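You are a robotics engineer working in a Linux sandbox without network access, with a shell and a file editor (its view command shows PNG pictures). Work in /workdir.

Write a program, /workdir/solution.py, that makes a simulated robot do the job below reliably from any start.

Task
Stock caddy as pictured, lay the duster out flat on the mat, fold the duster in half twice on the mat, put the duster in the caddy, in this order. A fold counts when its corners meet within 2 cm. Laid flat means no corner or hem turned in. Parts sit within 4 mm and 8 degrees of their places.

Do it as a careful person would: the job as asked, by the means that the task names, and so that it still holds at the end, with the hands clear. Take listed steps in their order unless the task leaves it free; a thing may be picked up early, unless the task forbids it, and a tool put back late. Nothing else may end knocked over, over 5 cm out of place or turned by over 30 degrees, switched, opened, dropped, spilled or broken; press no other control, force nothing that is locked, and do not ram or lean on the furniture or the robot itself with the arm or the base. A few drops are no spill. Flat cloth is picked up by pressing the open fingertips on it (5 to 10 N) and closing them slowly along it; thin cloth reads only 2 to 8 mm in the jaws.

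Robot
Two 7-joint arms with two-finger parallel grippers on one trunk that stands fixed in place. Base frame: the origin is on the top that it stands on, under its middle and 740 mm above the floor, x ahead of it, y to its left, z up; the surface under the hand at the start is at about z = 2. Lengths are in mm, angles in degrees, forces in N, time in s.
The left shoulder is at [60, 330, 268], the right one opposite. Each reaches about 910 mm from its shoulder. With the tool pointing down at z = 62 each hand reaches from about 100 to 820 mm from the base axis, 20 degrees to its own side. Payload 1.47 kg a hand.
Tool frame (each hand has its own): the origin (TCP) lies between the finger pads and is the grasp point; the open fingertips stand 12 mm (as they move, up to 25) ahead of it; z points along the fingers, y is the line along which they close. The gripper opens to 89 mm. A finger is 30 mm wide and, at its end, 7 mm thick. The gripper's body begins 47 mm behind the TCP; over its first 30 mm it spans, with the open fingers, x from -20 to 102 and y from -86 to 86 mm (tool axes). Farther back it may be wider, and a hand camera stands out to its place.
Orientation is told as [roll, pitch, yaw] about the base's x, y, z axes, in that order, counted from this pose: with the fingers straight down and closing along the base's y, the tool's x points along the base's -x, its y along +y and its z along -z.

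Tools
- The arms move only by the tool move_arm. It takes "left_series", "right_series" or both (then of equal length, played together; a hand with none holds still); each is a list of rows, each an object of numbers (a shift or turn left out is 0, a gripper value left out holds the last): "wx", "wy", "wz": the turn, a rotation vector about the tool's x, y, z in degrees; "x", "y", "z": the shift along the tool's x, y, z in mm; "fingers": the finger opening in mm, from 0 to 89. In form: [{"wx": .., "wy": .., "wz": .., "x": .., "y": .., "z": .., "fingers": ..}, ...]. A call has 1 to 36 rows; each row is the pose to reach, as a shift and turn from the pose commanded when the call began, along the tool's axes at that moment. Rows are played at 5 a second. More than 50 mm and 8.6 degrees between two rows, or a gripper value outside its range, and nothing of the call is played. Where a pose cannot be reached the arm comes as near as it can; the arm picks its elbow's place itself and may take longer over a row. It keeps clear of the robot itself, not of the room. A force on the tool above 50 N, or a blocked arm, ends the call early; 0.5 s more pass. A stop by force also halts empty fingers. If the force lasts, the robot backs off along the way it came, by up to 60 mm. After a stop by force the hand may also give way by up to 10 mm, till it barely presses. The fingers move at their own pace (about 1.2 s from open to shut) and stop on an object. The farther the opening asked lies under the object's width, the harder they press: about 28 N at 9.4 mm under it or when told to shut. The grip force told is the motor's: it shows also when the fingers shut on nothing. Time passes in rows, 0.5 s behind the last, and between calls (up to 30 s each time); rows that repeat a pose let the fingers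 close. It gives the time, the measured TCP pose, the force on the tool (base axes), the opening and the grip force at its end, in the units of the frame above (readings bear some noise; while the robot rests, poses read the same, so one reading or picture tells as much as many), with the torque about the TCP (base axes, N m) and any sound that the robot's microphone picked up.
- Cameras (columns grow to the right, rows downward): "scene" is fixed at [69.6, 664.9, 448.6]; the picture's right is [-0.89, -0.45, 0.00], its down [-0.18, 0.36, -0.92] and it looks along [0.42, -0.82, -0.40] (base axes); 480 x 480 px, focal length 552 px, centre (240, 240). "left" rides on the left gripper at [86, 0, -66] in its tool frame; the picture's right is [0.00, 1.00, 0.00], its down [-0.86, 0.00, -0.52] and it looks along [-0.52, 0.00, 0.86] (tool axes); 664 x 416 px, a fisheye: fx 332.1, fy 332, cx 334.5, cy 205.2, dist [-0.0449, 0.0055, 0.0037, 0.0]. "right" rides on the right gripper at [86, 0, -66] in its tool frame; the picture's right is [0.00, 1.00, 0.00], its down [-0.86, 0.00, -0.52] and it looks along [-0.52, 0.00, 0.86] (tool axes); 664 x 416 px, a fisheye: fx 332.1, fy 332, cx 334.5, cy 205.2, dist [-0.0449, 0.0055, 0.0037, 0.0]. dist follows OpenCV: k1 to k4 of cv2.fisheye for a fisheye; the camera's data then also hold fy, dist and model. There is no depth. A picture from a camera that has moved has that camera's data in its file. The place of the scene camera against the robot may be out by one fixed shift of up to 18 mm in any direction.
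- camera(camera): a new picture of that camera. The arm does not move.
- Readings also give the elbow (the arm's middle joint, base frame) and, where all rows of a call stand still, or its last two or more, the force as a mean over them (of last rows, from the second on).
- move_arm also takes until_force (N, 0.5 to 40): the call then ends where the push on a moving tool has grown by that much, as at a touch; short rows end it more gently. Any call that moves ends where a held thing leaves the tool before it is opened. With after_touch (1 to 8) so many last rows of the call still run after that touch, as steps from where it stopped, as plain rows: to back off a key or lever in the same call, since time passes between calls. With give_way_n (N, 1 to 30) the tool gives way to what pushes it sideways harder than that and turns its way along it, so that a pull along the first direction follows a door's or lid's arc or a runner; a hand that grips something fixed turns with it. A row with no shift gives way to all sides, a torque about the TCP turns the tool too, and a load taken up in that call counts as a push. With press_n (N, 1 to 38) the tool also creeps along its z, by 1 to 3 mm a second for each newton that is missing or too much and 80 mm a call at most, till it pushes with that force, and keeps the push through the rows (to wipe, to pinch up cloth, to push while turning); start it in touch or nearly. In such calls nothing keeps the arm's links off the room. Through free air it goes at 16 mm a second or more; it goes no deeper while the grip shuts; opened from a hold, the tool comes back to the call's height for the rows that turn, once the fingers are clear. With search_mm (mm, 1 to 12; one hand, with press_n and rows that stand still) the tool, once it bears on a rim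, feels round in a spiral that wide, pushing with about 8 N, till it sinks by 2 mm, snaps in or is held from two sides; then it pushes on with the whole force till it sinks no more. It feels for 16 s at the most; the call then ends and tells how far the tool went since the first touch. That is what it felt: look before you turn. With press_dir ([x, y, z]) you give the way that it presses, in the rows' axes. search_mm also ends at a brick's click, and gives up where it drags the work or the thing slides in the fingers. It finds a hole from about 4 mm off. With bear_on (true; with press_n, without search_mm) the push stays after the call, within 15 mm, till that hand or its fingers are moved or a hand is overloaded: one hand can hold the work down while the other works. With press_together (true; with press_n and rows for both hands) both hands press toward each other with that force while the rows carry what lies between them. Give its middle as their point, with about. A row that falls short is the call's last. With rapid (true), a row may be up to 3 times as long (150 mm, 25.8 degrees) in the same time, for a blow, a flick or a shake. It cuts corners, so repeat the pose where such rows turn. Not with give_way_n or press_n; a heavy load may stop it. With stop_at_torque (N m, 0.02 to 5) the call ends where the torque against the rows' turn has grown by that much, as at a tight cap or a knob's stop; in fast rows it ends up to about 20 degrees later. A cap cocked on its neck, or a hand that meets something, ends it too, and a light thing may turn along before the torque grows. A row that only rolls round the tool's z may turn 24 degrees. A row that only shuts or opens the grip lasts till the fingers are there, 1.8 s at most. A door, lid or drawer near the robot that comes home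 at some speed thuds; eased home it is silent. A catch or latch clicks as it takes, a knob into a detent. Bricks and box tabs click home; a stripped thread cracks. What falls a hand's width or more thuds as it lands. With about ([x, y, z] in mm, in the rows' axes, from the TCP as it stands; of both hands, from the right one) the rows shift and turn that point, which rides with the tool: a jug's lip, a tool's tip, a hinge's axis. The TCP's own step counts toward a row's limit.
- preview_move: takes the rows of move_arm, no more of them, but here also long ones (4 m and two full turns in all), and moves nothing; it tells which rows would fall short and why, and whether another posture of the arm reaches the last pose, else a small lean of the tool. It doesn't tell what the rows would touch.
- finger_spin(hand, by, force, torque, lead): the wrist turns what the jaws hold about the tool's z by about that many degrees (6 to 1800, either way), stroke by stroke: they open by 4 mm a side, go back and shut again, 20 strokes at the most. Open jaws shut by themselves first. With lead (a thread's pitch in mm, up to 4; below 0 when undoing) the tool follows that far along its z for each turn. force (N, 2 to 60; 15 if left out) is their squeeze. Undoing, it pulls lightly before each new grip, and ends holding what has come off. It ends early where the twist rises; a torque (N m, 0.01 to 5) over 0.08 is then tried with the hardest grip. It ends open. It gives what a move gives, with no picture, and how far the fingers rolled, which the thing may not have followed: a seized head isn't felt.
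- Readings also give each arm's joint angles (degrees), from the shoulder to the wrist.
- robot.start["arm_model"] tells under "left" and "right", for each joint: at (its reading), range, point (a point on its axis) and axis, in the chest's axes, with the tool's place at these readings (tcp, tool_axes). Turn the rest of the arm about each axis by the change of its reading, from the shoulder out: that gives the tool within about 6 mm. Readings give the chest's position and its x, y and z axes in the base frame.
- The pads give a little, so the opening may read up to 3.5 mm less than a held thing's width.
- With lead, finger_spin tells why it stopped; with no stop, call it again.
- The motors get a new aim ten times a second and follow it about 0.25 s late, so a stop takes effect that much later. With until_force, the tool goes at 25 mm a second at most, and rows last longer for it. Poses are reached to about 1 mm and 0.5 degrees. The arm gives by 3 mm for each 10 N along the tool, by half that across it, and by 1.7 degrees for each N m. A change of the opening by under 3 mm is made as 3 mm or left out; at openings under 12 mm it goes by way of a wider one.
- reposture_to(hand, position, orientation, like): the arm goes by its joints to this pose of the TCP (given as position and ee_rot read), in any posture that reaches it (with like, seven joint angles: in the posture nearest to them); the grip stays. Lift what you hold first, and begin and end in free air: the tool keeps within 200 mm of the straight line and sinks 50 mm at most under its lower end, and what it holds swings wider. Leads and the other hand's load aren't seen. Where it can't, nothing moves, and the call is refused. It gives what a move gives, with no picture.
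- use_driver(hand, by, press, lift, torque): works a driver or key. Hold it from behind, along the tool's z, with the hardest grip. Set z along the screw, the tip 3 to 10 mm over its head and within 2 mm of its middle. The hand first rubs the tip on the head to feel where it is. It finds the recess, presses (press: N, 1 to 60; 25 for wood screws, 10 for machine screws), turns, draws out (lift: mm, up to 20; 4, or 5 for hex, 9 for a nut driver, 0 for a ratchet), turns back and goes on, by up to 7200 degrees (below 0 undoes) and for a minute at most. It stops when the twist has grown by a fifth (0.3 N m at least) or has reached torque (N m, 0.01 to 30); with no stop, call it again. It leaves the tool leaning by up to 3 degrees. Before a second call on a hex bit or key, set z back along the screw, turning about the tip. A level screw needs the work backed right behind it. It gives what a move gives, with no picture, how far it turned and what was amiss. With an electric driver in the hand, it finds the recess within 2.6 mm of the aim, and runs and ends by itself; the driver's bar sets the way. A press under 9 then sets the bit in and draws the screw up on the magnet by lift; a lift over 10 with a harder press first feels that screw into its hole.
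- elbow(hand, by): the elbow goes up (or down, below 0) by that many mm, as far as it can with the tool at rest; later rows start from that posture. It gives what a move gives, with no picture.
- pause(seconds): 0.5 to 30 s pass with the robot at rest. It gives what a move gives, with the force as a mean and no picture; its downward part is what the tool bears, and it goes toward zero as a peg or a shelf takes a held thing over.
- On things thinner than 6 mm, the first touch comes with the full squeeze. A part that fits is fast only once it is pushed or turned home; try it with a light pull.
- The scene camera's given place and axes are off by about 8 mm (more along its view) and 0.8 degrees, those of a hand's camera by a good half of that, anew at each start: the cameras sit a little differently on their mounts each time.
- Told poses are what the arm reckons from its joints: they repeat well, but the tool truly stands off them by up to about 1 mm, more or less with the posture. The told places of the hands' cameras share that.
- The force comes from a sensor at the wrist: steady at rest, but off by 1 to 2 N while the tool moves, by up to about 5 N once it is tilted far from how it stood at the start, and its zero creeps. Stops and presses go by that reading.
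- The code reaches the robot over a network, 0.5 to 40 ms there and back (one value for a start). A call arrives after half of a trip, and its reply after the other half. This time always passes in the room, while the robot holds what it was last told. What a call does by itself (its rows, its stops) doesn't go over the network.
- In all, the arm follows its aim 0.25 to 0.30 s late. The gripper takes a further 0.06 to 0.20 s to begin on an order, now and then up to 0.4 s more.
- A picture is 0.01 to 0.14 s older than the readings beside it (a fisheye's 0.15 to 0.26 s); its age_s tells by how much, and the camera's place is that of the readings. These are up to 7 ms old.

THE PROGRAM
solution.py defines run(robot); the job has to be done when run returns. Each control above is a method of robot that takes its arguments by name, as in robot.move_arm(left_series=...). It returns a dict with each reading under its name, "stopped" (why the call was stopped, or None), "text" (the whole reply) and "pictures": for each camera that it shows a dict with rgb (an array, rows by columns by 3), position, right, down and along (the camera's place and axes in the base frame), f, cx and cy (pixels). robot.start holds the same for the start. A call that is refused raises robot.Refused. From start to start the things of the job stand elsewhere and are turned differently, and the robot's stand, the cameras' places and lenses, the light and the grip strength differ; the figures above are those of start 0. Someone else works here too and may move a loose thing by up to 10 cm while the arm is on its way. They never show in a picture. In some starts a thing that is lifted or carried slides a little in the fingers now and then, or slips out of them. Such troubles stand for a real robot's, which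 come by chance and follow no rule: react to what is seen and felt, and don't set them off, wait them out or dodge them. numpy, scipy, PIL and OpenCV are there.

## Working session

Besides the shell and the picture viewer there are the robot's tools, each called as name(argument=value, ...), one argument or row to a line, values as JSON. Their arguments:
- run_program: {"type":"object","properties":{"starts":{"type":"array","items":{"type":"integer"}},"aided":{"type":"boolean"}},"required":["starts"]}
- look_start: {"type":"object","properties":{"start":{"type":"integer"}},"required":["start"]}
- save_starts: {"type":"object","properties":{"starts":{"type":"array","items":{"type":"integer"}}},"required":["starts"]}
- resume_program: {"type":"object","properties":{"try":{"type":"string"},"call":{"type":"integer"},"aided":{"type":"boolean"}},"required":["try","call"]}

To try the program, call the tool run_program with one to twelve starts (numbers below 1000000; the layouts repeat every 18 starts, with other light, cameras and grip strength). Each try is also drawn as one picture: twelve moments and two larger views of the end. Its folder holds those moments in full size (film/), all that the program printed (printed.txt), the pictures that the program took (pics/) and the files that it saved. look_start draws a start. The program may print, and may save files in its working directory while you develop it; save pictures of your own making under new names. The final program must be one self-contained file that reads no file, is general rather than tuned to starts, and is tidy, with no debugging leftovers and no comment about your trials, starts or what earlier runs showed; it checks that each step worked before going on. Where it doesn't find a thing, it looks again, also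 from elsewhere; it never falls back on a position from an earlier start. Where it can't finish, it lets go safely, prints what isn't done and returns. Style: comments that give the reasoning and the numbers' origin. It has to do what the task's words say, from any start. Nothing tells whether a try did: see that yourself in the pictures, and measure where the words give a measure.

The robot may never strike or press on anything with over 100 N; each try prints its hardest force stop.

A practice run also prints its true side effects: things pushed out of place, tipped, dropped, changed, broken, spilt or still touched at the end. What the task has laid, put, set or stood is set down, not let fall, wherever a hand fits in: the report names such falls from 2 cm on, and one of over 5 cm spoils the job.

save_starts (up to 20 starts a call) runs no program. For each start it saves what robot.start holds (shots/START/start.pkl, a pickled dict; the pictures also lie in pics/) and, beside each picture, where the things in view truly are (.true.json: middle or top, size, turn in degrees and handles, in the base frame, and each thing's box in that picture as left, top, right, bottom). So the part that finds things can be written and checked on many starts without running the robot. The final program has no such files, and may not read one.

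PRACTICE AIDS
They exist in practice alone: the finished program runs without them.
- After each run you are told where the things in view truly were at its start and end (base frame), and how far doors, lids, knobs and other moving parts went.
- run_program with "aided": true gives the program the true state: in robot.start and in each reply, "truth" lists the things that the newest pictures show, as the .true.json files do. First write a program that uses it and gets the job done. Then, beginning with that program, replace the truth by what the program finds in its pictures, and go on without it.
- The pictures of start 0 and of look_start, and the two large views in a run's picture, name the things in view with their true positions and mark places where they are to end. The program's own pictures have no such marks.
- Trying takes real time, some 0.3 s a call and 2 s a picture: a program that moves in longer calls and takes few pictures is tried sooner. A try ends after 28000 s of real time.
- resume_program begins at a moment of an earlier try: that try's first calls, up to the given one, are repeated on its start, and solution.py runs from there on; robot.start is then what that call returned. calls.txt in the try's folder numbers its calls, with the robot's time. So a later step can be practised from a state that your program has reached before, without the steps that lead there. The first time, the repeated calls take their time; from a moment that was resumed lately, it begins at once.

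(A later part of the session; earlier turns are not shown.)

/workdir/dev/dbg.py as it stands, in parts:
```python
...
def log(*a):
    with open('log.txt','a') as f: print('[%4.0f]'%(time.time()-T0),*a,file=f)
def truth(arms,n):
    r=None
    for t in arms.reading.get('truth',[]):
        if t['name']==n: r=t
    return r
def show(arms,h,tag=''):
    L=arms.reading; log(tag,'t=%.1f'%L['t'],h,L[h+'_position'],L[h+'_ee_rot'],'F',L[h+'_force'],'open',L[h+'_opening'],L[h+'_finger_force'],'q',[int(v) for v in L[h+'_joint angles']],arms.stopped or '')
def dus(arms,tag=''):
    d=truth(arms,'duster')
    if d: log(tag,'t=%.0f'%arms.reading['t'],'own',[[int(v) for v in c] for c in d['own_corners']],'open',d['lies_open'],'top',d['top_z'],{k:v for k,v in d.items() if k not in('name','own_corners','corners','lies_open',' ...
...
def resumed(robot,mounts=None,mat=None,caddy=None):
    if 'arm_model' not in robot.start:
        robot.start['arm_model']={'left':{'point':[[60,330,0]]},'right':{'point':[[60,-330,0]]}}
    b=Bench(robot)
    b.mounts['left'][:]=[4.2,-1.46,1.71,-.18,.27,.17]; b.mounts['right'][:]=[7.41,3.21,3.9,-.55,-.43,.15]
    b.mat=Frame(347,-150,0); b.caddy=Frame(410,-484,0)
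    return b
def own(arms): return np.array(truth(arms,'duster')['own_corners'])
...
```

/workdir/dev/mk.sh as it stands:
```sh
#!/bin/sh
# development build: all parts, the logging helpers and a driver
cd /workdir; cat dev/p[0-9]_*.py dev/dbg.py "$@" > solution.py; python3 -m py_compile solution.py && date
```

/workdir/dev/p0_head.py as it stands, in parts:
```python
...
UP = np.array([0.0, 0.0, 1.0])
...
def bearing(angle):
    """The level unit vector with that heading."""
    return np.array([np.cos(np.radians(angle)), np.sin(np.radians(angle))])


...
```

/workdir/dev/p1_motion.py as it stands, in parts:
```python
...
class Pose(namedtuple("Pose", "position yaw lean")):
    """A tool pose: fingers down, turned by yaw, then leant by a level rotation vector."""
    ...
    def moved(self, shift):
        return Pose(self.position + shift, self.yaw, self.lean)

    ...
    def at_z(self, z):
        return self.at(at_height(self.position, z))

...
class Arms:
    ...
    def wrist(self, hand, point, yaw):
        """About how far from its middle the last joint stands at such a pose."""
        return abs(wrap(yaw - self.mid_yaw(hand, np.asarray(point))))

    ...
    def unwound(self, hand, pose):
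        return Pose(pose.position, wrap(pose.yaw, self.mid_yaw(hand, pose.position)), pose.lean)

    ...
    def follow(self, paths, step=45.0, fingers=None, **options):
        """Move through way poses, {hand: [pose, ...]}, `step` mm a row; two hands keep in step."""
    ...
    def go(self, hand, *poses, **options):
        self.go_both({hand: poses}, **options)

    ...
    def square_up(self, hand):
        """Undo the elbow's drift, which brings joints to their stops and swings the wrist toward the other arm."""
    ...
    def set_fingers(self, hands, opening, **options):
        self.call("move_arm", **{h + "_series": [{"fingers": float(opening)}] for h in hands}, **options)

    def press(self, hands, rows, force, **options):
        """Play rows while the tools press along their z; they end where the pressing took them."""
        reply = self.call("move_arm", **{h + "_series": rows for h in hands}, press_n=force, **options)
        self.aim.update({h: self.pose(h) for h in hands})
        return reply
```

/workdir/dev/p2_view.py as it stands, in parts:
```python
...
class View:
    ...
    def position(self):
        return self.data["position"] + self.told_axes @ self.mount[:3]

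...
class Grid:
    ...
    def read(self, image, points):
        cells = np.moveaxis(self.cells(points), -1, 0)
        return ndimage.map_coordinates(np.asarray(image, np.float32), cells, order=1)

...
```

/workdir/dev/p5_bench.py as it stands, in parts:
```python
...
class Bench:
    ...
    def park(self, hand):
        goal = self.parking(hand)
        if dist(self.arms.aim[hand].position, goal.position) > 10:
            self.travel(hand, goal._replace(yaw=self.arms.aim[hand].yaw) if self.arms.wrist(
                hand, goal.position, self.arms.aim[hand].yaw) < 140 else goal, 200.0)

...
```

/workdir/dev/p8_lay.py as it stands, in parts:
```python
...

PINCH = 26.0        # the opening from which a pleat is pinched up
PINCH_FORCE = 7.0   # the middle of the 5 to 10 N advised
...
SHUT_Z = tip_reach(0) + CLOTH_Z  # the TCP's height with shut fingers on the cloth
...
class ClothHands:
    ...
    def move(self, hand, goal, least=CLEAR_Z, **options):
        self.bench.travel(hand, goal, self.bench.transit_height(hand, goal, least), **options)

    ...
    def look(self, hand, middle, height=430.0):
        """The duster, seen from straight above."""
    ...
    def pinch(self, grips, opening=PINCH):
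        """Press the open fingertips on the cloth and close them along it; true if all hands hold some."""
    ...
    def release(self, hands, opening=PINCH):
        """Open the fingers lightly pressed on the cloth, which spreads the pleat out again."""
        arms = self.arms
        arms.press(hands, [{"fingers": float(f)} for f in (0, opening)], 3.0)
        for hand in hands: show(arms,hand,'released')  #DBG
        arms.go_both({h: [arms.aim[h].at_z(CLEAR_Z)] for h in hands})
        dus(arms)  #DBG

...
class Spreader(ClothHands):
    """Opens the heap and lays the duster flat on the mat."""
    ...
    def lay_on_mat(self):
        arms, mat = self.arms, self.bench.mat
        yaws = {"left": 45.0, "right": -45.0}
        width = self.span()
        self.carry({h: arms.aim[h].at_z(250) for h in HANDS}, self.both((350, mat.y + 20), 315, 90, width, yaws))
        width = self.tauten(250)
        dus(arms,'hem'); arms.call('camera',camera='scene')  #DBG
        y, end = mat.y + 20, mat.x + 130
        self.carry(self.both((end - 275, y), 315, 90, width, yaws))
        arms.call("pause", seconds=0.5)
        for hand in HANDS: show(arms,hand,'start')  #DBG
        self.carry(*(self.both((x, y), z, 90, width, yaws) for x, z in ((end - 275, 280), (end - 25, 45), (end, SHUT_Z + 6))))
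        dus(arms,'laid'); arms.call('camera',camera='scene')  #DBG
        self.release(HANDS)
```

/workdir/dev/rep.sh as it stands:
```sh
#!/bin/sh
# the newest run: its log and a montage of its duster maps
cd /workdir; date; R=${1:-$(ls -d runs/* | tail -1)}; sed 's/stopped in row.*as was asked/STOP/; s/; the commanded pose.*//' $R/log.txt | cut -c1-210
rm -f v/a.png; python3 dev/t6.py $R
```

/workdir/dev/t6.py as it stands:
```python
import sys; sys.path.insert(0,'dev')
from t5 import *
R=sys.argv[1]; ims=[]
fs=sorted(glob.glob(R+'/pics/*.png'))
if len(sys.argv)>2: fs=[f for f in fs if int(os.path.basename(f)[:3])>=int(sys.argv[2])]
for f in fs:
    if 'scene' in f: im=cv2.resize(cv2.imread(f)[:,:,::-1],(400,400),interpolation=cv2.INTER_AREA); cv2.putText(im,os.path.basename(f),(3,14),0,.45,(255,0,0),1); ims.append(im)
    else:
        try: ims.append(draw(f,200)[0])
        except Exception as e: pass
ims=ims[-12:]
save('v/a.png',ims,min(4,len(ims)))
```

resume_program(
  try="008_start0",
  call=134,
  aided=true,
)

```text
start 0: the program ran to its end; ended at 354 s after 53 calls; force stops 0; side effects: none; picture: runs/020_start0/film.png
truly, at the start (base frame, mm): screen spray middle [449.0, 274.0, 58.0], turned 85.0 degrees; swab tube middle [626.0, 182.0, 45.0], turned -84.0 degrees; air blower middle [498.0, 130.0, 54.0], turned -149.0 degrees; keyboard brush middle [426.0, 58.0, 48.0], turned -137.0 degrees; putty pot middle [402.0, 115.0, 30.0], turned 148.0 degrees; duster middle [184.0, 205.0, 17.0], its own corners [[280.0, 258.0, 1.0], [250.0, 203.0, 29.0], [96.0, 129.0, 1.0], [108.0, 250.0, 17.0]], 25% lying open; mat top [347.0, -150.0, 2.0], turned -90.0 degrees; caddy top [288.0, -475.0, 4.0], turned -90.0 degrees; leaflet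 middle [643.0, -158.0, 133.0], turned -89.0 degrees
truly, at the end (base frame, mm): screen spray middle [410.0, -394.0, 62.0], turned 60.0 degrees; swab tube middle [410.0, -439.0, 49.0], turned -114.0 degrees; air blower middle [409.0, -488.0, 58.0], turned -157.0 degrees; keyboard brush middle [410.0, -536.0, 52.0], turned -167.0 degrees; putty pot middle [410.0, -576.0, 34.0], turned 118.0 degrees; duster middle [317.0, -240.0, 8.0], its own corners [[496.0, -280.0, 17.0], [254.0, -247.0, 3.0], [136.0, -252.0, 1.0], [301.0, -206.0, 6.0]], 45% lying open; mat top [347.0, -150.0, 2.0], turned -90.0 degrees; caddy top [284.0, -483.0, 4.0], turned -90.0 degrees; caddy middle [313.0, -483.0, 15.0], turned -90.0 degrees; leaflet middle [643.0, -158.0, 133.0], turned -89.0 degrees; black plug middle [339.0, -779.0, 6.0], turned -90.0 degrees
```

```bash
cd /workdir; dev/rep.sh
```

```text
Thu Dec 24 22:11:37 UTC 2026
[  11] LOOK area 0.25 t=243 own [[280, 258, 1], [250, 203, 29], [96, 129, 1], [108, 250, 17]] open 0.25 top 50.0 
[  11] [(array([100., 127.]), 87, 1.6), (array([217., 152.]), 121, 3.4), (array([241., 188.]), 118, 3.8), (array([277., 259.]), 98, 1.6), (array([260., 280.]), 112, 2.8), (array([ 98., 249.]), 57, 6.7)]
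[  17] squared from [ 41.  39.  44.  82. -28.  70. -95.] in 1.6 t=249.5 right [249.9, 258.0, 170.2] [0.1, -0.1, 2.7] F [0.0, -0.3, 0.1] open 26.0 0.1 q [71, 31, 0, 83, 0, 65, -110] 
[  27] touch t=252.9 right [248.6, 258.6, 28.8] [0.0, -0.1, 2.7] F [0.4, 0.0, 1.4] open 26.0 0.1 q [71, 42, 1, 89, -1, 47, -109] STOP
[  50] pinched t=259.5 right [249.0, 259.5, 27.5] [0.2, 0.2, 2.8] F [0.3, -0.8, 6.5] open 2.7 10.2 q [71, 42, 1, 89, -1, 47, -110] 
[  50]  t=260 own [[278, 260, 14], [258, 206, 17], [97, 128, 1], [111, 252, 16]] open 0.24 top 47.0 
[  79] hanging t=265 own [[328, 138, 394], [338, 160, 159], [343, 205, 67], [354, 226, 220]] open 0.11 top 397.0 
[ 123] LOOK area 0.41 t=276 own [[330, -228, 19], [315, 2, 3], [377, 136, 1], [248, -17, 2]] open 0.45 top 44.0 
[ 123] [(array([440.,  73.]), 117, 2.6), (array([376., 132.]), 89, 0.3), (array([248., -21.]), 105, 1.9)]
[ 123] diag 335.57259566990024
[ 137] squared from [-10. -17.  51. 138.  17.  54.  82.] in 1.8 t=280.2 left [343.2, 63.0, 170.0] [-0.1, -0.1, -128.4] F [0.4, 0.4, -0.1] open 25.6 0.0 q [41, -11, 1, 138, 0, 52, 94] 
[ 146] touch t=282.9 left [344.0, 63.0, 27.2] [-0.2, -0.1, -128.4] F [0.3, 0.4, 1.1] open 25.6 0.1 q [40, 8, 2, 145, 0, 25, 95] STOP
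[ 168] pinched t=289.5 left [344.9, 61.8, 26.4] [0.4, -0.1, -128.2] F [0.9, 0.1, 5.5] open 2.3 6.6 q [40, 8, 2, 145, 0, 24, 95] 
[ 168]  t=290 own [[330, -228, 20], [314, 2, 2], [370, 128, 1], [216, -42, 2]] open 0.46 top 43.0 
[ 188] taut 292 t=294.2 left [379.3, 145.2, 286.9] [-0.1, 0.1, -128.2] F [0.5, -1.0, -0.7] open 2.3 6.4 q [32, -21, -2, 128, -1, 73, 82] STOP
[ 188] taut 292 t=294.2 right [380.3, -146.8, 288.5] [0.0, -0.2, -90.0] F [0.2, 1.3, 0.0] open 2.7 9.5 q [56, -23, -22, 127, -9, 74, -51] STOP
[ 188] askew t=294 own [[380, -174, 276], [383, -5, 79], [359, 161, 182], [363, 17, 159]] open 0.12 top 281.0 
[ 222] released t=303.2 left [244.4, 145.4, 34.5] [-0.1, 0.1, -128.2] F [0.6, 0.0, -0.2] open 26.5 0.1 q [38, -14, 8, 170, 4, 23, 93] 
[ 225]  t=304 own [[245, -170, 21], [418, 2, 18], [267, 206, 1], [332, 21, 2]] open 0.63 top 26.0 
[ 240] LOOK area 0.62 t=309 own [[245, -170, 21], [418, 2, 18], [267, 206, 1], [332, 21, 2]] open 0.63 top 26.0 
[ 240] [(array([ 240., -138.]), 118, 2.8), (array([422., -20.]), 131, 3.8), (array([268., 202.]), 88, 0.4)]
[ 240] side 216.00702462308266
[ 274] touch t=320.1 left [397.3, -6.8, 28.6] [0.0, 0.1, -20.1] F [0.3, -0.1, 0.9] open 25.6 0.0 q [28, 21, 16, 126, -10, 32, -147] STOP
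[ 294] pinched t=326.6 left [397.5, -8.4, 27.7] [0.0, -0.4, -20.2] F [-0.5, -0.2, 7.1] open 0.0 2.2 q [28, 21, 16, 127, -11, 32, -146] 
[ 294]  t=327 own [[245, -170, 21], [418, -2, 20], [275, 204, 1], [332, 21, 6]] open 0.61 top 27.0 
[ 318] taut 250 t=333.0 left [352.1, -4.9, 311.5] [0.3, 0.2, 45.3] F [0.1, 0.5, -0.5] open 0.0 0.0 q [25, -7, 22, 110, 3, 76, -88] 
[ 318] taut 250 t=333.0 right [350.1, -254.1, 314.8] [0.1, 0.1, -44.8] F [0.4, -0.1, -0.2] open 2.3 9.0 q [65, -45, -34, 132, -23, 87, -94] 
[ 318] hem t=333 own [[369, -274, 302], [360, -278, 64], [271, -163, 2], [383, -226, 128]] open 0.16 top 306.0 
[ 328] start t=335.9 left [201.6, -4.5, 315.4] [0.0, 0.0, 44.8] F [0.5, -0.1, -0.3] open 0.0 0.0 q [32, -26, 27, 124, 11, 79, -79] 
[ 328] start t=335.9 right [202.8, -254.5, 315.0] [0.0, 0.0, -44.9] F [0.2, 0.0, -0.3] open 2.3 9.8 q [59, -68, -14, 146, -13, 101, -83] 
[ 346] laid t=340 own [[496, -274, 21], [254, -247, 3], [136, -252, 1], [301, -206, 6]] open 0.44 top 29.0 
[ 353] released t=341.4 left [477.2, -5.2, 27.0] [0.0, 0.0, 44.9] F [-0.4, 0.9, 2.6] open 25.6 0.0 q [22, 30, 16, 112, -13, 38, -87] 
[ 353] released t=341.4 right [477.2, -254.7, 34.1] [0.0, 0.3, -44.9] F [0.2, 0.1, 0.0] open 25.6 0.1 q [130, -24, -122, 136, -36, 35, -98] 
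[ 357]  t=343 own [[496, -280, 17], [254, -247, 3], [136, -252, 1], [301, -206, 6]] open 0.45 top 31.0 
[ 371] LOOK area 0.43 t=354 own [[496, -280, 17], [254, -247, 3], [136, -252, 1], [301, -206, 6]] open 0.45 top 31.0 
[ 371] [(array([ 492., -275.]), 78, 1.5), (array([ 220., -148.]), 104, 1.6), (array([ 138., -252.]), 90, 0.2)]
```

View /workdir/v/a.png

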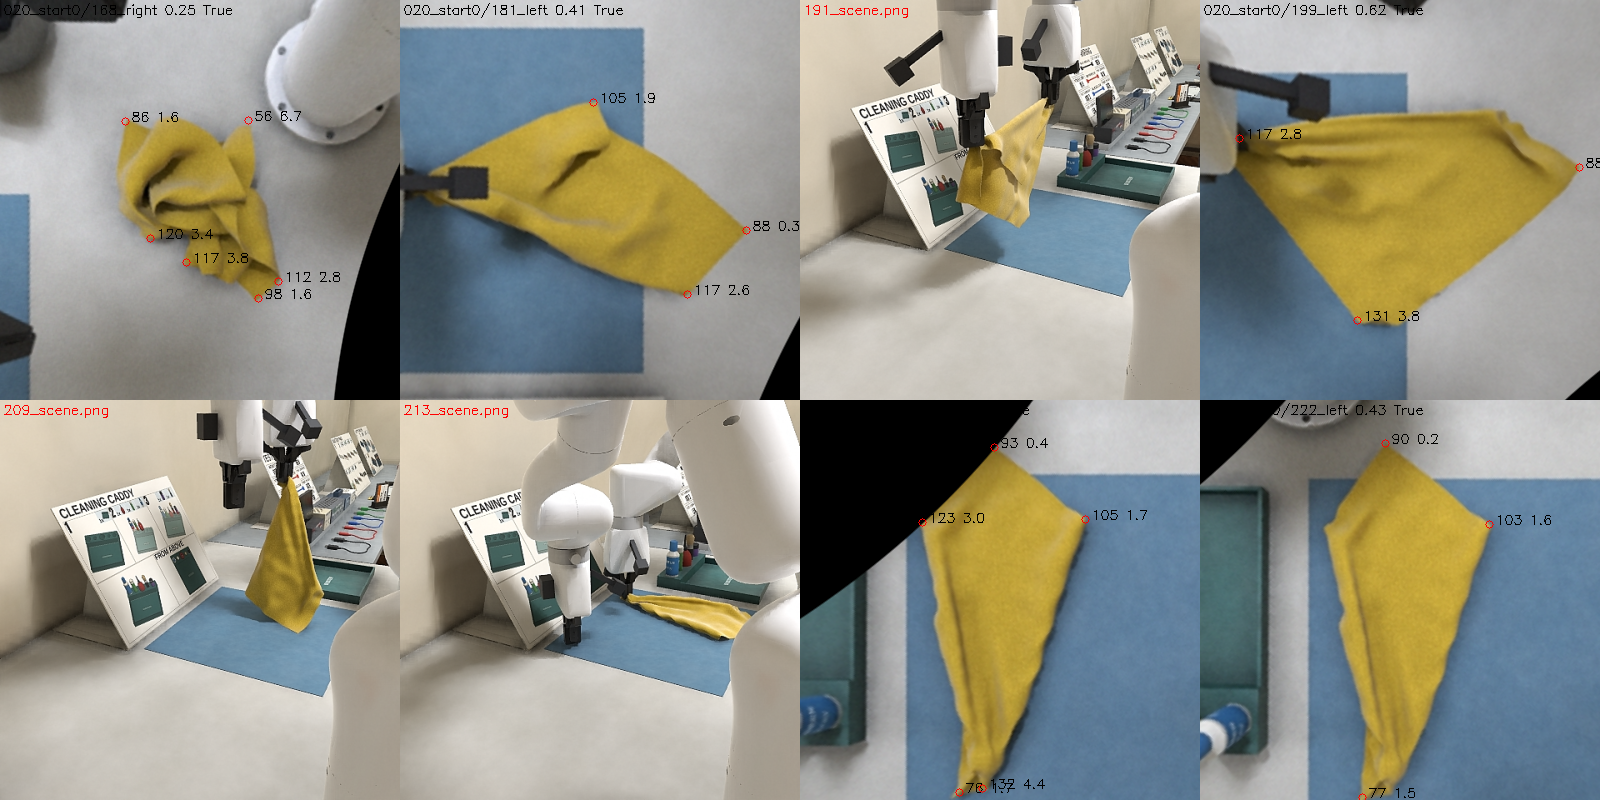

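```bash
cd /workdir; cat runs/020_start0/calls.txt | tail -55 | tr '\n' ';' | cut -c1-1500; ls runs/020_start0/pics | tr '\n' ' '; python3 - <<'E'
import cv2
a=cv2.imread('runs/020_start0/pics/199_left.png'); print(a.shape)
cv2.imwrite('v/b.png',cv2.resize(a,None,fx=2,fy=2,interpolation=cv2.INTER_CUBIC))
E
```

```text
133 234.0 s move_arm;134 234.9 s move_arm;135 236.0 s move_arm;136 240.9 s move_arm;137 242.0 s move_arm;138 243.0 s pause;139 243.1 s camera;140 247.9 s move_arm;141 249.5 s reposture_to;142 251.4 s move_arm;143 252.9 s move_arm;144 259.5 s move_arm;145 264.0 s move_arm;146 265.0 s pause;147 270.5 s move_arm;148 274.5 s move_arm;149 275.5 s pause;150 275.6 s camera;151 278.4 s move_arm;152 280.2 s reposture_to;153 281.3 s move_arm;154 282.9 s move_arm;155 289.5 s move_arm;156 292.0 s move_arm;157 294.2 s move_arm;158 294.2 s camera;159 296.3 s move_arm;160 297.3 s pause;161 301.6 s move_arm;162 303.2 s move_arm;163 304.3 s move_arm;164 307.8 s move_arm;165 308.8 s pause;166 308.8 s camera;167 314.1 s move_arm;168 317.4 s move_arm;169 318.6 s move_arm;170 320.1 s move_arm;171 326.6 s move_arm;172 330.6 s move_arm;173 333.0 s move_arm;174 333.0 s camera;175 334.9 s move_arm;176 335.9 s pause;177 339.6 s move_arm;178 339.7 s camera;179 341.4 s move_arm;180 342.7 s move_arm;181 346.6 s move_arm;182 349.9 s move_arm;183 350.9 s pause;184 350.9 s camera;185 352.8 s move_arm;186 353.8 s pause;187 353.8 s camera;
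168_right.json 168_right.png 181_left.json 181_left.png 191_scene.json 191_scene.png 199_left.json 199_left.png 209_scene.json 209_scene.png 213_scene.json 213_scene.png 219_left.json 219_left.png 222_left.json 222_left.png (416, 664, 3)
```

View /workdir/v/b.png

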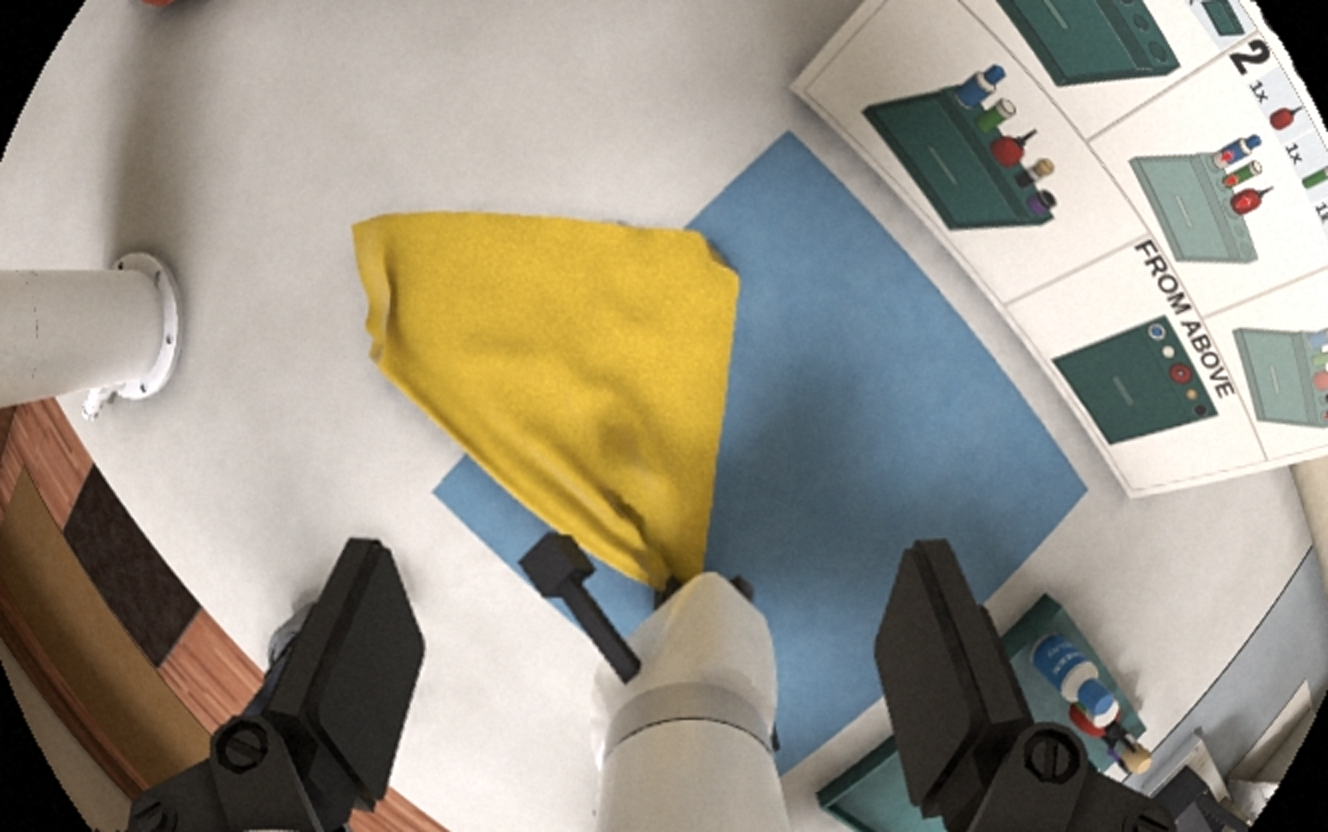

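```bash
cd /workdir; cat > dev/c7.py <<'E'
def run(robot):
    b=resumed(robot); a=b.arms; f=Spreader(b)
    for w,x in ((36,404),(44,398),(50,390)):
        if f.pinch({'left':Pose([x,-2,SHUT_Z],-15)},w): break
        f.release(['left'],w)
    f.lay_on_mat()
    b.park('right')
    f.look('left',(362,-130))
E
dev/mk.sh dev/c7.py
```

```text
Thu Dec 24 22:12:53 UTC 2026
```

resume_program(
  try="020_start0",
  call=166,
  aided=true,
)

```text
start 0: the program ran to its end; ended at 359 s after 27 calls; force stops 0; side effects: none; picture: runs/021_start0/film.png
truly, at the start (base frame, mm): screen spray middle [449.0, 274.0, 58.0], turned 85.0 degrees; swab tube middle [626.0, 182.0, 45.0], turned -84.0 degrees; air blower middle [498.0, 130.0, 54.0], turned -149.0 degrees; keyboard brush middle [426.0, 58.0, 48.0], turned -137.0 degrees; putty pot middle [402.0, 115.0, 30.0], turned 148.0 degrees; duster middle [184.0, 205.0, 17.0], its own corners [[280.0, 258.0, 1.0], [250.0, 203.0, 29.0], [96.0, 129.0, 1.0], [108.0, 250.0, 17.0]], 25% lying open; mat top [347.0, -150.0, 2.0], turned -90.0 degrees; caddy top [288.0, -475.0, 4.0], turned -90.0 degrees; leaflet middle [643.0, -158.0, 133.0], turned -89.0 degrees
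truly, at the end (base frame, mm): screen spray middle [410.0, -394.0, 62.0], turned 60.0 degrees; swab tube middle [410.0, -439.0, 49.0], turned -114.0 degrees; air blower middle [409.0, -488.0, 58.0], turned -157.0 degrees; keyboard brush middle [410.0, -536.0, 52.0], turned -167.0 degrees; putty pot middle [410.0, -576.0, 34.0], turned 118.0 degrees; duster middle [323.0, -235.0, 11.0], its own corners [[500.0, -259.0, 9.0], [251.0, -233.0, 2.0], [203.0, -203.0, 2.0], [303.0, -218.0, 5.0]], 42% lying open; mat top [347.0, -150.0, 2.0], turned -90.0 degrees; caddy top [284.0, -483.0, 4.0], turned -90.0 degrees; caddy middle [313.0, -483.0, 15.0], turned -90.0 degrees; leaflet middle [643.0, -158.0, 133.0], turned -89.0 degrees; black plug middle [339.0, -779.0, 6.0], turned -90.0 degrees
```

```bash
cd /workdir; dev/rep.sh
```

```text
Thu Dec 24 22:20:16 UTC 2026
[ 281] touch t=320.0 left [404.2, -1.2, 28.1] [0.2, 0.0, -15.0] F [0.5, 0.3, 1.1] open 36.3 0.3 q [27, 21, 16, 126, -11, 33, -143] STOP
[ 290] pinched t=322.7 left [405.1, -2.5, 27.6] [0.0, -0.5, -14.8] F [0.8, 0.9, 6.2] open 0.0 19.0 q [27, 21, 15, 126, -11, 32, -142] 
[ 290]  t=323 own [[245, -170, 21], [432, -1, 19], [285, 203, 1], [332, 21, 6]] open 0.6 top 27.0 
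[ 294] released t=324.3 left [404.2, -2.1, 28.1] [0.0, 0.1, -14.8] F [0.5, 0.2, 2.5] open 35.7 0.1 q [27, 21, 16, 126, -10, 33, -143] 
[ 298]  t=325 own [[245, -170, 21], [422, -6, 22], [284, 203, 1], [333, 21, 5]] open 0.63 top 27.0 
[ 313] touch t=329.8 left [397.4, -1.8, 27.3] [0.2, 0.0, -15.3] F [0.3, 0.4, 0.9] open 44.1 0.0 q [25, 21, 18, 127, -12, 32, -141] STOP
[ 326] pinched t=333.1 left [398.4, -2.6, 27.8] [-0.1, -0.5, -15.4] F [-0.1, 0.7, 6.9] open 1.3 27.8 q [25, 21, 18, 127, -12, 32, -141] 
[ 326]  t=333 own [[245, -170, 21], [439, -15, 20], [295, 200, 1], [332, 21, 6]] open 0.6 top 27.0 
[ 350] taut 225 t=338.5 left [351.4, -17.4, 311.5] [0.4, 0.2, 45.1] F [0.4, -0.1, -0.2] open 0.0 22.5 q [22, -5, 26, 108, 2, 76, -87] STOP
[ 350] taut 225 t=338.5 right [348.6, -242.1, 314.5] [-0.1, -0.3, -45.0] F [0.2, -0.1, -0.1] open 2.7 9.8 q [66, -44, -33, 132, -23, 87, -92] STOP
[ 350] hem t=338 own [[367, -262, 302], [342, -345, 95], [327, -244, 2], [360, -304, 146]] open 0.11 top 305.0 
[ 360] start t=341.3 left [201.9, -20.2, 314.3] [0.1, 0.1, 45.2] F [0.3, 0.0, 0.0] open 0.0 22.4 q [30, -23, 30, 122, 12, 78, -78] 
[ 360] start t=341.3 right [203.1, -240.2, 315.4] [0.2, 0.2, -45.0] F [0.1, 0.0, -0.2] open 2.7 9.7 q [61, -66, -13, 146, -12, 99, -81] 
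[ 376] laid t=345 own [[495, -259, 20], [251, -233, 2], [203, -202, 2], [303, -218, 5]] open 0.4 top 37.0 
[ 381] released t=346.8 left [477.3, -19.0, 27.8] [0.1, 0.1, 45.2] F [0.1, 0.2, 0.1] open 26.0 0.0 q [21, 32, 19, 110, -15, 40, -84] 
[ 381] released t=346.8 right [477.1, -239.3, 32.8] [0.1, 0.4, -45.0] F [0.1, -0.1, 0.2] open 25.6 0.0 q [135, -23, -125, 136, -33, 34, -98] 
[ 384]  t=348 own [[500, -259, 9], [251, -233, 2], [203, -203, 2], [303, -218, 5]] open 0.42 top 34.0 
[ 397] LOOK area 0.42 t=359 own [[500, -259, 9], [251, -233, 2], [203, -203, 2], [303, -218, 5]] open 0.42 top 34.0 
[ 397] [(array([ 495., -256.]), 87, 0.8), (array([ 492., -226.]), 118, 3.6), (array([ 220., -153.]), 94, 2.1)]
```

```bash
cd /workdir; cat > dev/c8.py <<'E'
def tp(f,p,yaw,w,rows,force=7.0,tag=''):
    a=f.arms; h='left'
    g=a.unwound(h,Pose([*p,SHUT_Z],yaw))
    if a.wrist(h,g.position,g.yaw)>110: g=a.unwound(h,Pose([*p,SHUT_Z],yaw+180))
    a.go(h,a.aim[h].at_z(max(70,a.aim[h].position[2])),g.at_z(70),g.moved(UP*8),fingers=w)
    a.follow({h:[g.moved(UP*-8)]},step=5.0,until_force=2.5)
    t=a.reading['t']; o=own(a)
    a.press([h],[{'fingers':float(x)} for x in rows],force)
    r=a.reading; s='%s w=%s rows=%s F=%s: %.1fs open %.1f ff %.1f z %.1f'%(tag,w,rows,force,r['t']-t,r['left_opening'],r['left_finger_force'],r['left_position'][2])
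    s+=' moved %s'%((own(a)-o)[1:3,:2].round().tolist())
    a.go(h,a.aim[h].moved(UP*15))
    r=a.reading; s+=' | lifted open %.1f ff %.1f top %s'%(r['left_opening'],r['left_finger_force'],truth(a,'duster')['top_z'])
    a.go(h,a.aim[h].moved(UP*-15))
    a.press([h],[{'fingers':float(x)} for x in (0,w)],3.0)
    log(s)
def run(robot):
    b=resumed(robot); a=b.arms; f=Spreader(b)
    D=np.array([440.,-2]); uA=bearing(-145); uC=bearing(130)
    f.move('left',Pose([380,60,100],130+90+0),fingers=26); a.square_up('left')
    tp(f,D+60*uC+25*uA,40,26,[26,13,0],tag='along hem')
    tp(f,D+100*uC+15*uA,40,26,[26,0],tag='along hem')
    tp(f,D+140*uC+15*uA,40,36,[36,18,0],tag='along hem')
    tp(f,D+80*uC+10*uA,40,36,[36,27,18,9,0],tag='along hem')
    tp(f,D+120*uC+24*uA,130,30,[30,15,0],tag='across hem')
    tp(f,D+70*uC+28*uA,130,36,[36,24,12,0],tag='across hem')
    tp(f,D+60*uA+15*uC,125,30,[30,20,10,0],tag='along hem A')
    a.go('left',a.aim['left'].at_z(150))
    f.look('left',(340,0))
E
dev/mk.sh dev/c8.py
```

```text
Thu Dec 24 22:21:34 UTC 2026
```

resume_program(
  try="020_start0",
  call=166,
  aided=true,
)

```text
start 0: the program ran to its end; ended at 393 s after 48 calls; force stops 0; side effects: duster is still touched; picture: runs/022_start0/film.png
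truly, at the start (base frame, mm): screen spray middle [449.0, 274.0, 58.0], turned 85.0 degrees; swab tube middle [626.0, 182.0, 45.0], turned -84.0 degrees; air blower middle [498.0, 130.0, 54.0], turned -149.0 degrees; keyboard brush middle [426.0, 58.0, 48.0], turned -137.0 degrees; putty pot middle [402.0, 115.0, 30.0], turned 148.0 degrees; duster middle [184.0, 205.0, 17.0], its own corners [[280.0, 258.0, 1.0], [250.0, 203.0, 29.0], [96.0, 129.0, 1.0], [108.0, 250.0, 17.0]], 25% lying open; mat top [347.0, -150.0, 2.0], turned -90.0 degrees; caddy top [288.0, -475.0, 4.0], turned -90.0 degrees; leaflet middle [643.0, -158.0, 133.0], turned -89.0 degrees
truly, at the end (base frame, mm): screen spray middle [410.0, -394.0, 62.0], turned 60.0 degrees; swab tube middle [410.0, -439.0, 49.0], turned -114.0 degrees; air blower middle [409.0, -488.0, 58.0], turned -157.0 degrees; keyboard brush middle [410.0, -536.0, 52.0], turned -167.0 degrees; putty pot middle [410.0, -576.0, 34.0], turned 118.0 degrees; duster middle [293.0, 9.0, 6.0], its own corners [[245.0, -169.0, 21.0], [425.0, -7.0, 18.0], [295.0, 201.0, 1.0], [333.0, 22.0, 5.0]], 64% lying open; mat top [347.0, -150.0, 2.0], turned -90.0 degrees; caddy top [284.0, -483.0, 4.0], turned -90.0 degrees; caddy middle [313.0, -483.0, 15.0], turned -90.0 degrees; leaflet middle [643.0, -158.0, 133.0], turned -89.0 degrees
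```

```bash
cd /workdir; dev/rep.sh
```

```text
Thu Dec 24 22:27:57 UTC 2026
[  69] along hem w=26 rows=[26, 13, 0] F=7.0: 6.3s open 2.3 ff 6.2 z 27.9 moved [[-5.0, 8.0], [22.0, -2.0]] | lifted open 2.3 ff 6.1 top 30.0
[  94] along hem w=26 rows=[26, 0] F=7.0: 1.5s open 1.7 ff 27.9 z 26.3 moved [[-11.0, 10.0], [13.0, -3.0]] | lifted open 1.7 ff 28.1 top 27.0
[ 121] along hem w=36 rows=[36, 18, 0] F=7.0: 2.7s open 2.3 ff 28.7 z 26.3 moved [[2.0, -1.0], [18.0, -9.0]] | lifted open 2.3 ff 27.8 top 27.0
[ 152] along hem w=36 rows=[36, 27, 18, 9, 0] F=7.0: 2.7s open 2.1 ff 17.1 z 26.6 moved [[-20.0, 14.0], [-1.0, 1.0]] | lifted open 2.1 ff 17.3 top 27.0
[ 186] across hem w=30 rows=[30, 15, 0] F=7.0: 2.3s open 2.1 ff 27.9 z 26.3 moved [[5.0, -1.0], [1.0, 1.0]] | lifted open 2.1 ff 27.5 top 27.0
[ 235] across hem w=36 rows=[36, 24, 12, 0] F=7.0: 7.3s open 2.7 ff 4.8 z 27.9 moved [[-3.0, 0.0], [1.0, 0.0]] | lifted open 2.3 ff 3.7 top 28.0
[ 281] along hem A w=30 rows=[30, 20, 10, 0] F=7.0: 6.7s open 2.7 ff 12.8 z 28.0 moved [[-13.0, -11.0], [11.0, -4.0]] | lifted open 2.3 ff 12.3 top 29.0
[ 300] LOOK area 0.63 t=393 own [[245, -169, 21], [425, -7, 18], [295, 201, 1], [333, 22, 5]] open 0.64 top 27.0 
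[ 300] [(array([ 241., -138.]), 119, 3.0), (array([427., -27.]), 133, 3.9), (array([432.,  12.]), 127, 3.3), (array([296., 197.]), 88, 0.3), (array([217., 128.]), 123, 3.2)]
```

```bash
cd /workdir; python3 - <<'E'
p='dev/p8_lay.py'; s=open(p).read()
s=s.replace("PINCH = 26.0 ","PINCH = 30.0 ")
s=s.replace('yaws = {"left": 45.0, "right": -45.0}','yaws = {"left": 255.0, "right": -45.0}')
open(p,'w').write(s)
E
cat > dev/c7.py <<'E'
def run(robot):
    b=resumed(robot); a=b.arms; f=Spreader(b)
    D=np.array([440.,-2]); uA=bearing(-145); uC=bearing(130)
    if not f.pinch({'left':Pose([*(D+25*uC+30*uA),SHUT_Z],220)}): return
    f.lay_on_mat()
    b.park('right')
    f.look('left',(362,-130))
E
dev/mk.sh dev/c7.py
```

```text
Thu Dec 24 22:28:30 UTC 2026
```

resume_program(
  try="020_start0",
  call=166,
  aided=true,
)

```text
start 0: the program ran to its end; ended at 321 s after 4 calls; force stops 0; side effects: duster is still touched; picture: runs/023_start0/film.png
truly, at the start (base frame, mm): screen spray middle [449.0, 274.0, 58.0], turned 85.0 degrees; swab tube middle [626.0, 182.0, 45.0], turned -84.0 degrees; air blower middle [498.0, 130.0, 54.0], turned -149.0 degrees; keyboard brush middle [426.0, 58.0, 48.0], turned -137.0 degrees; putty pot middle [402.0, 115.0, 30.0], turned 148.0 degrees; duster middle [184.0, 205.0, 17.0], its own corners [[280.0, 258.0, 1.0], [250.0, 203.0, 29.0], [96.0, 129.0, 1.0], [108.0, 250.0, 17.0]], 25% lying open; mat top [347.0, -150.0, 2.0], turned -90.0 degrees; caddy top [288.0, -475.0, 4.0], turned -90.0 degrees; leaflet middle [643.0, -158.0, 133.0], turned -89.0 degrees
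truly, at the end (base frame, mm): screen spray middle [410.0, -394.0, 62.0], turned 60.0 degrees; swab tube middle [410.0, -439.0, 49.0], turned -114.0 degrees; air blower middle [409.0, -488.0, 58.0], turned -157.0 degrees; keyboard brush middle [410.0, -536.0, 52.0], turned -167.0 degrees; putty pot middle [410.0, -576.0, 34.0], turned 118.0 degrees; duster middle [284.0, 14.0, 6.0], its own corners [[245.0, -170.0, 21.0], [411.0, 13.0, 3.0], [266.0, 206.0, 1.0], [333.0, 21.0, 2.0]], 61% lying open; mat top [347.0, -150.0, 2.0], turned -90.0 degrees; leaflet middle [643.0, -158.0, 133.0], turned -89.0 degrees; caddy middle [313.0, -483.0, 15.0], turned -90.0 degrees
```

```bash
cd /workdir; dev/rep.sh
```

```text
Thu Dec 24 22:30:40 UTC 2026
[  20] touch t=314.2 left [398.8, 0.4, 29.3] [0.1, 0.1, -140.0] F [0.5, 0.5, 0.4] open 29.6 0.2 q [30, 20, 13, 128, -9, 32, 91] STOP
[  45] pinched t=320.6 left [400.7, -1.9, 28.3] [0.6, -0.1, -140.2] F [2.1, -1.3, 6.9] open 0.8 0.9 q [29, 21, 14, 127, -9, 31, 90] 
[  45]  t=321 own [[245, -170, 21], [411, 13, 3], [266, 206, 1], [333, 21, 2]] open 0.61 top 26.0 
```

```bash
cd /workdir; python3 - <<'E'
import cv2
a=cv2.imread('runs/023_start0/film.png'); print(a.shape)
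cv2.imwrite('v/b.png',a[600:])
E
cat runs/023_start0/calls.txt | tail -4
```

```text
(1000, 1280, 3)
167 311.5 s move_arm
168 312.7 s move_arm
169 314.2 s move_arm
170 320.6 s move_arm
```

View /workdir/v/b.png

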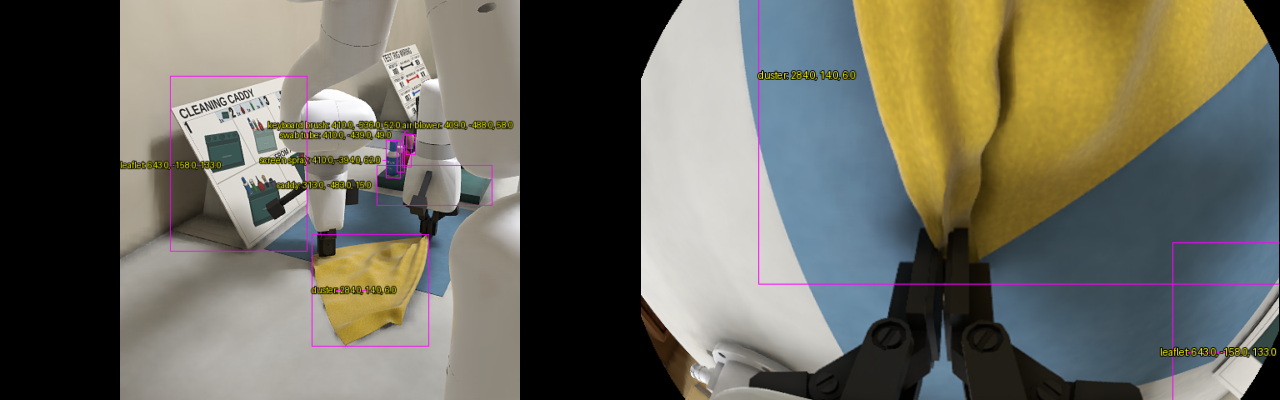

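```bash
cd /workdir; cat > dev/c7.py <<'E'
def run(robot):
    b=resumed(robot); a=b.arms; f=Spreader(b)
    a.set_fingers(['left'],0); show(a,'left','again')
    a.go('left',a.aim['left'].moved(UP*50)); show(a,'left','lifted'); dus(a); b.look('left')
    D=np.array([440.,-2]); uA=bearing(-145); uC=bearing(130)
    if own(a)[1,2]<25:
        a.set_fingers(['left'],30)
        if not f.pinch({'left':Pose([*(D+32*uC+45*uA),SHUT_Z],220)}): return
    f.lay_on_mat()
    b.park('right')
    f.look('left',(362,-130))
E
dev/mk.sh dev/c7.py
```

```text
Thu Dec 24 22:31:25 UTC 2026
```

resume_program(
  try="023_start0",
  call=170,
  aided=true,
)

```text
start 0: the program ran to its end; ended at 358 s after 22 calls; force stops 0; side effects: none; picture: runs/024_start0/film.png
truly, at the start (base frame, mm): screen spray middle [449.0, 274.0, 58.0], turned 85.0 degrees; swab tube middle [626.0, 182.0, 45.0], turned -84.0 degrees; air blower middle [498.0, 130.0, 54.0], turned -149.0 degrees; keyboard brush middle [426.0, 58.0, 48.0], turned -137.0 degrees; putty pot middle [402.0, 115.0, 30.0], turned 148.0 degrees; duster middle [184.0, 205.0, 17.0], its own corners [[280.0, 258.0, 1.0], [250.0, 203.0, 29.0], [96.0, 129.0, 1.0], [108.0, 250.0, 17.0]], 25% lying open; mat top [347.0, -150.0, 2.0], turned -90.0 degrees; caddy top [288.0, -475.0, 4.0], turned -90.0 degrees; leaflet middle [643.0, -158.0, 133.0], turned -89.0 degrees
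truly, at the end (base frame, mm): screen spray middle [410.0, -394.0, 62.0], turned 60.0 degrees; swab tube middle [410.0, -439.0, 49.0], turned -114.0 degrees; air blower middle [409.0, -488.0, 58.0], turned -157.0 degrees; keyboard brush middle [410.0, -536.0, 52.0], turned -167.0 degrees; putty pot middle [410.0, -576.0, 34.0], turned 118.0 degrees; duster middle [392.0, -108.0, 6.0], its own corners [[497.0, -252.0, 5.0], [493.0, -4.0, 18.0], [264.0, 33.0, 2.0], [276.0, -243.0, 2.0]], 81% lying open; mat top [347.0, -150.0, 2.0], turned -90.0 degrees; caddy top [284.0, -483.0, 4.0], turned -90.0 degrees; caddy middle [313.0, -483.0, 15.0], turned -90.0 degrees; leaflet middle [643.0, -158.0, 133.0], turned -89.0 degrees; black plug middle [339.0, -779.0, 6.0], turned -90.0 degrees
```

```bash
cd /workdir; dev/rep.sh
```

```text
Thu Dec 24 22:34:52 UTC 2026
[  39] again t=321.3 left [400.9, -2.1, 28.4] [0.6, -0.1, -140.2] F [2.0, -1.2, 6.8] open 0.8 1.3 q [29, 21, 14, 127, -9, 31, 90] 
[  42] lifted t=322.2 left [398.4, 0.2, 73.0] [-0.2, 0.0, -140.1] F [-0.3, 0.0, 0.0] open 0.4 0.1 q [28, 14, 15, 127, -6, 39, 88] 
[  42]  t=322 own [[245, -170, 21], [416, 6, 16], [266, 206, 1], [333, 21, 2]] open 0.62 top 26.0 
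[  64] touch t=328.8 left [383.1, -3.8, 28.3] [0.0, 0.0, -140.0] F [0.5, 0.2, 0.6] open 29.6 0.8 q [30, 19, 14, 129, -9, 31, 92] STOP
[  87] pinched t=335.4 left [385.0, -5.1, 28.0] [0.4, 0.2, -140.1] F [1.0, 0.1, 6.9] open 2.7 3.1 q [31, 19, 14, 129, -9, 31, 92] 
[  87]  t=335 own [[245, -170, 21], [407, 2, 21], [289, 204, 1], [332, 21, 5]] open 0.6 top 28.0 
[ 108] taut 205 t=340.0 left [350.3, -27.1, 310.7] [-0.3, 0.1, -104.9] F [0.4, -1.0, -0.5] open 2.1 27.7 q [29, -3, 20, 107, 1, 76, 124] STOP
[ 108] taut 205 t=340.0 right [349.4, -232.2, 315.2] [0.1, -0.2, -45.1] F [0.2, 1.0, -0.2] open 2.7 9.8 q [66, -43, -33, 132, -22, 86, -92] STOP
[ 108] hem t=340 own [[368, -252, 302], [375, -11, 296], [352, 9, 72], [368, -244, 118]] open 0.17 top 306.0 
[ 122] start t=342.9 left [201.9, -29.2, 316.0] [-0.3, 0.2, -104.9] F [0.6, -0.8, -0.1] open 2.1 27.8 q [36, -20, 27, 120, 9, 78, 134] 
[ 122] start t=342.9 right [202.6, -231.5, 315.0] [-0.2, 0.0, -44.9] F [0.1, 0.5, 0.1] open 2.7 9.6 q [63, -65, -13, 146, -12, 98, -79] 
[ 142] laid t=347 own [[495, -250, 21], [496, -9, 24], [264, 33, 2], [276, -243, 2]] open 0.81 top 33.0 
[ 148] released t=348.6 left [476.4, -29.7, 33.8] [0.0, -0.1, -104.9] F [0.9, 0.0, 0.1] open 29.6 0.2 q [26, 31, 15, 109, -12, 40, 124] 
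[ 148] released t=348.6 right [476.9, -230.2, 31.4] [0.0, 0.2, -44.9] F [0.3, -0.1, 0.5] open 29.6 0.1 q [68, 23, -52, 135, 34, 34, -146] 
[ 150]  t=350 own [[497, -252, 5], [493, -4, 18], [264, 33, 2], [276, -243, 2]] open 0.81 top 33.0 
[ 161] LOOK area 0.80 t=358 own [[497, -252, 5], [493, -4, 18], [264, 33, 2], [276, -243, 2]] open 0.81 top 33.0 
[ 161] [(array([ 277., -243.]), 95, 1.0), (array([ 498., -247.]), 47, 6.7), (array([266.,  29.]), 89, 0.4)]
```

View /workdir/v/a.png

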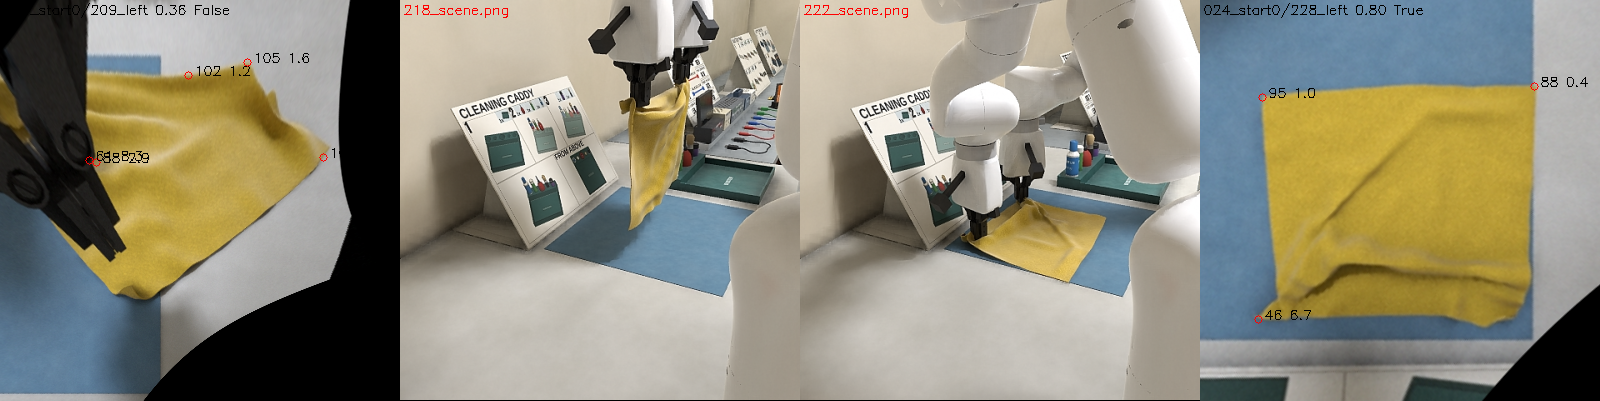

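```bash
cd /workdir; python3 - <<'E'
import cv2,numpy as np
a=cv2.imread('runs/024_start0/pics/209_left.png'); b=cv2.imread('runs/024_start0/pics/228_left.png'); c=cv2.imread('runs/024_start0/pics/218_scene.png')[60:300,170:350]
c=cv2.resize(c,None,fx=3.466,fy=3.466,interpolation=cv2.INTER_CUBIC)
l=np.vstack([a,b]); c=cv2.resize(c,(c.shape[1],832))
cv2.imwrite('v/b.png',np.hstack([l,c]))
E
```

```text
(no output)
```

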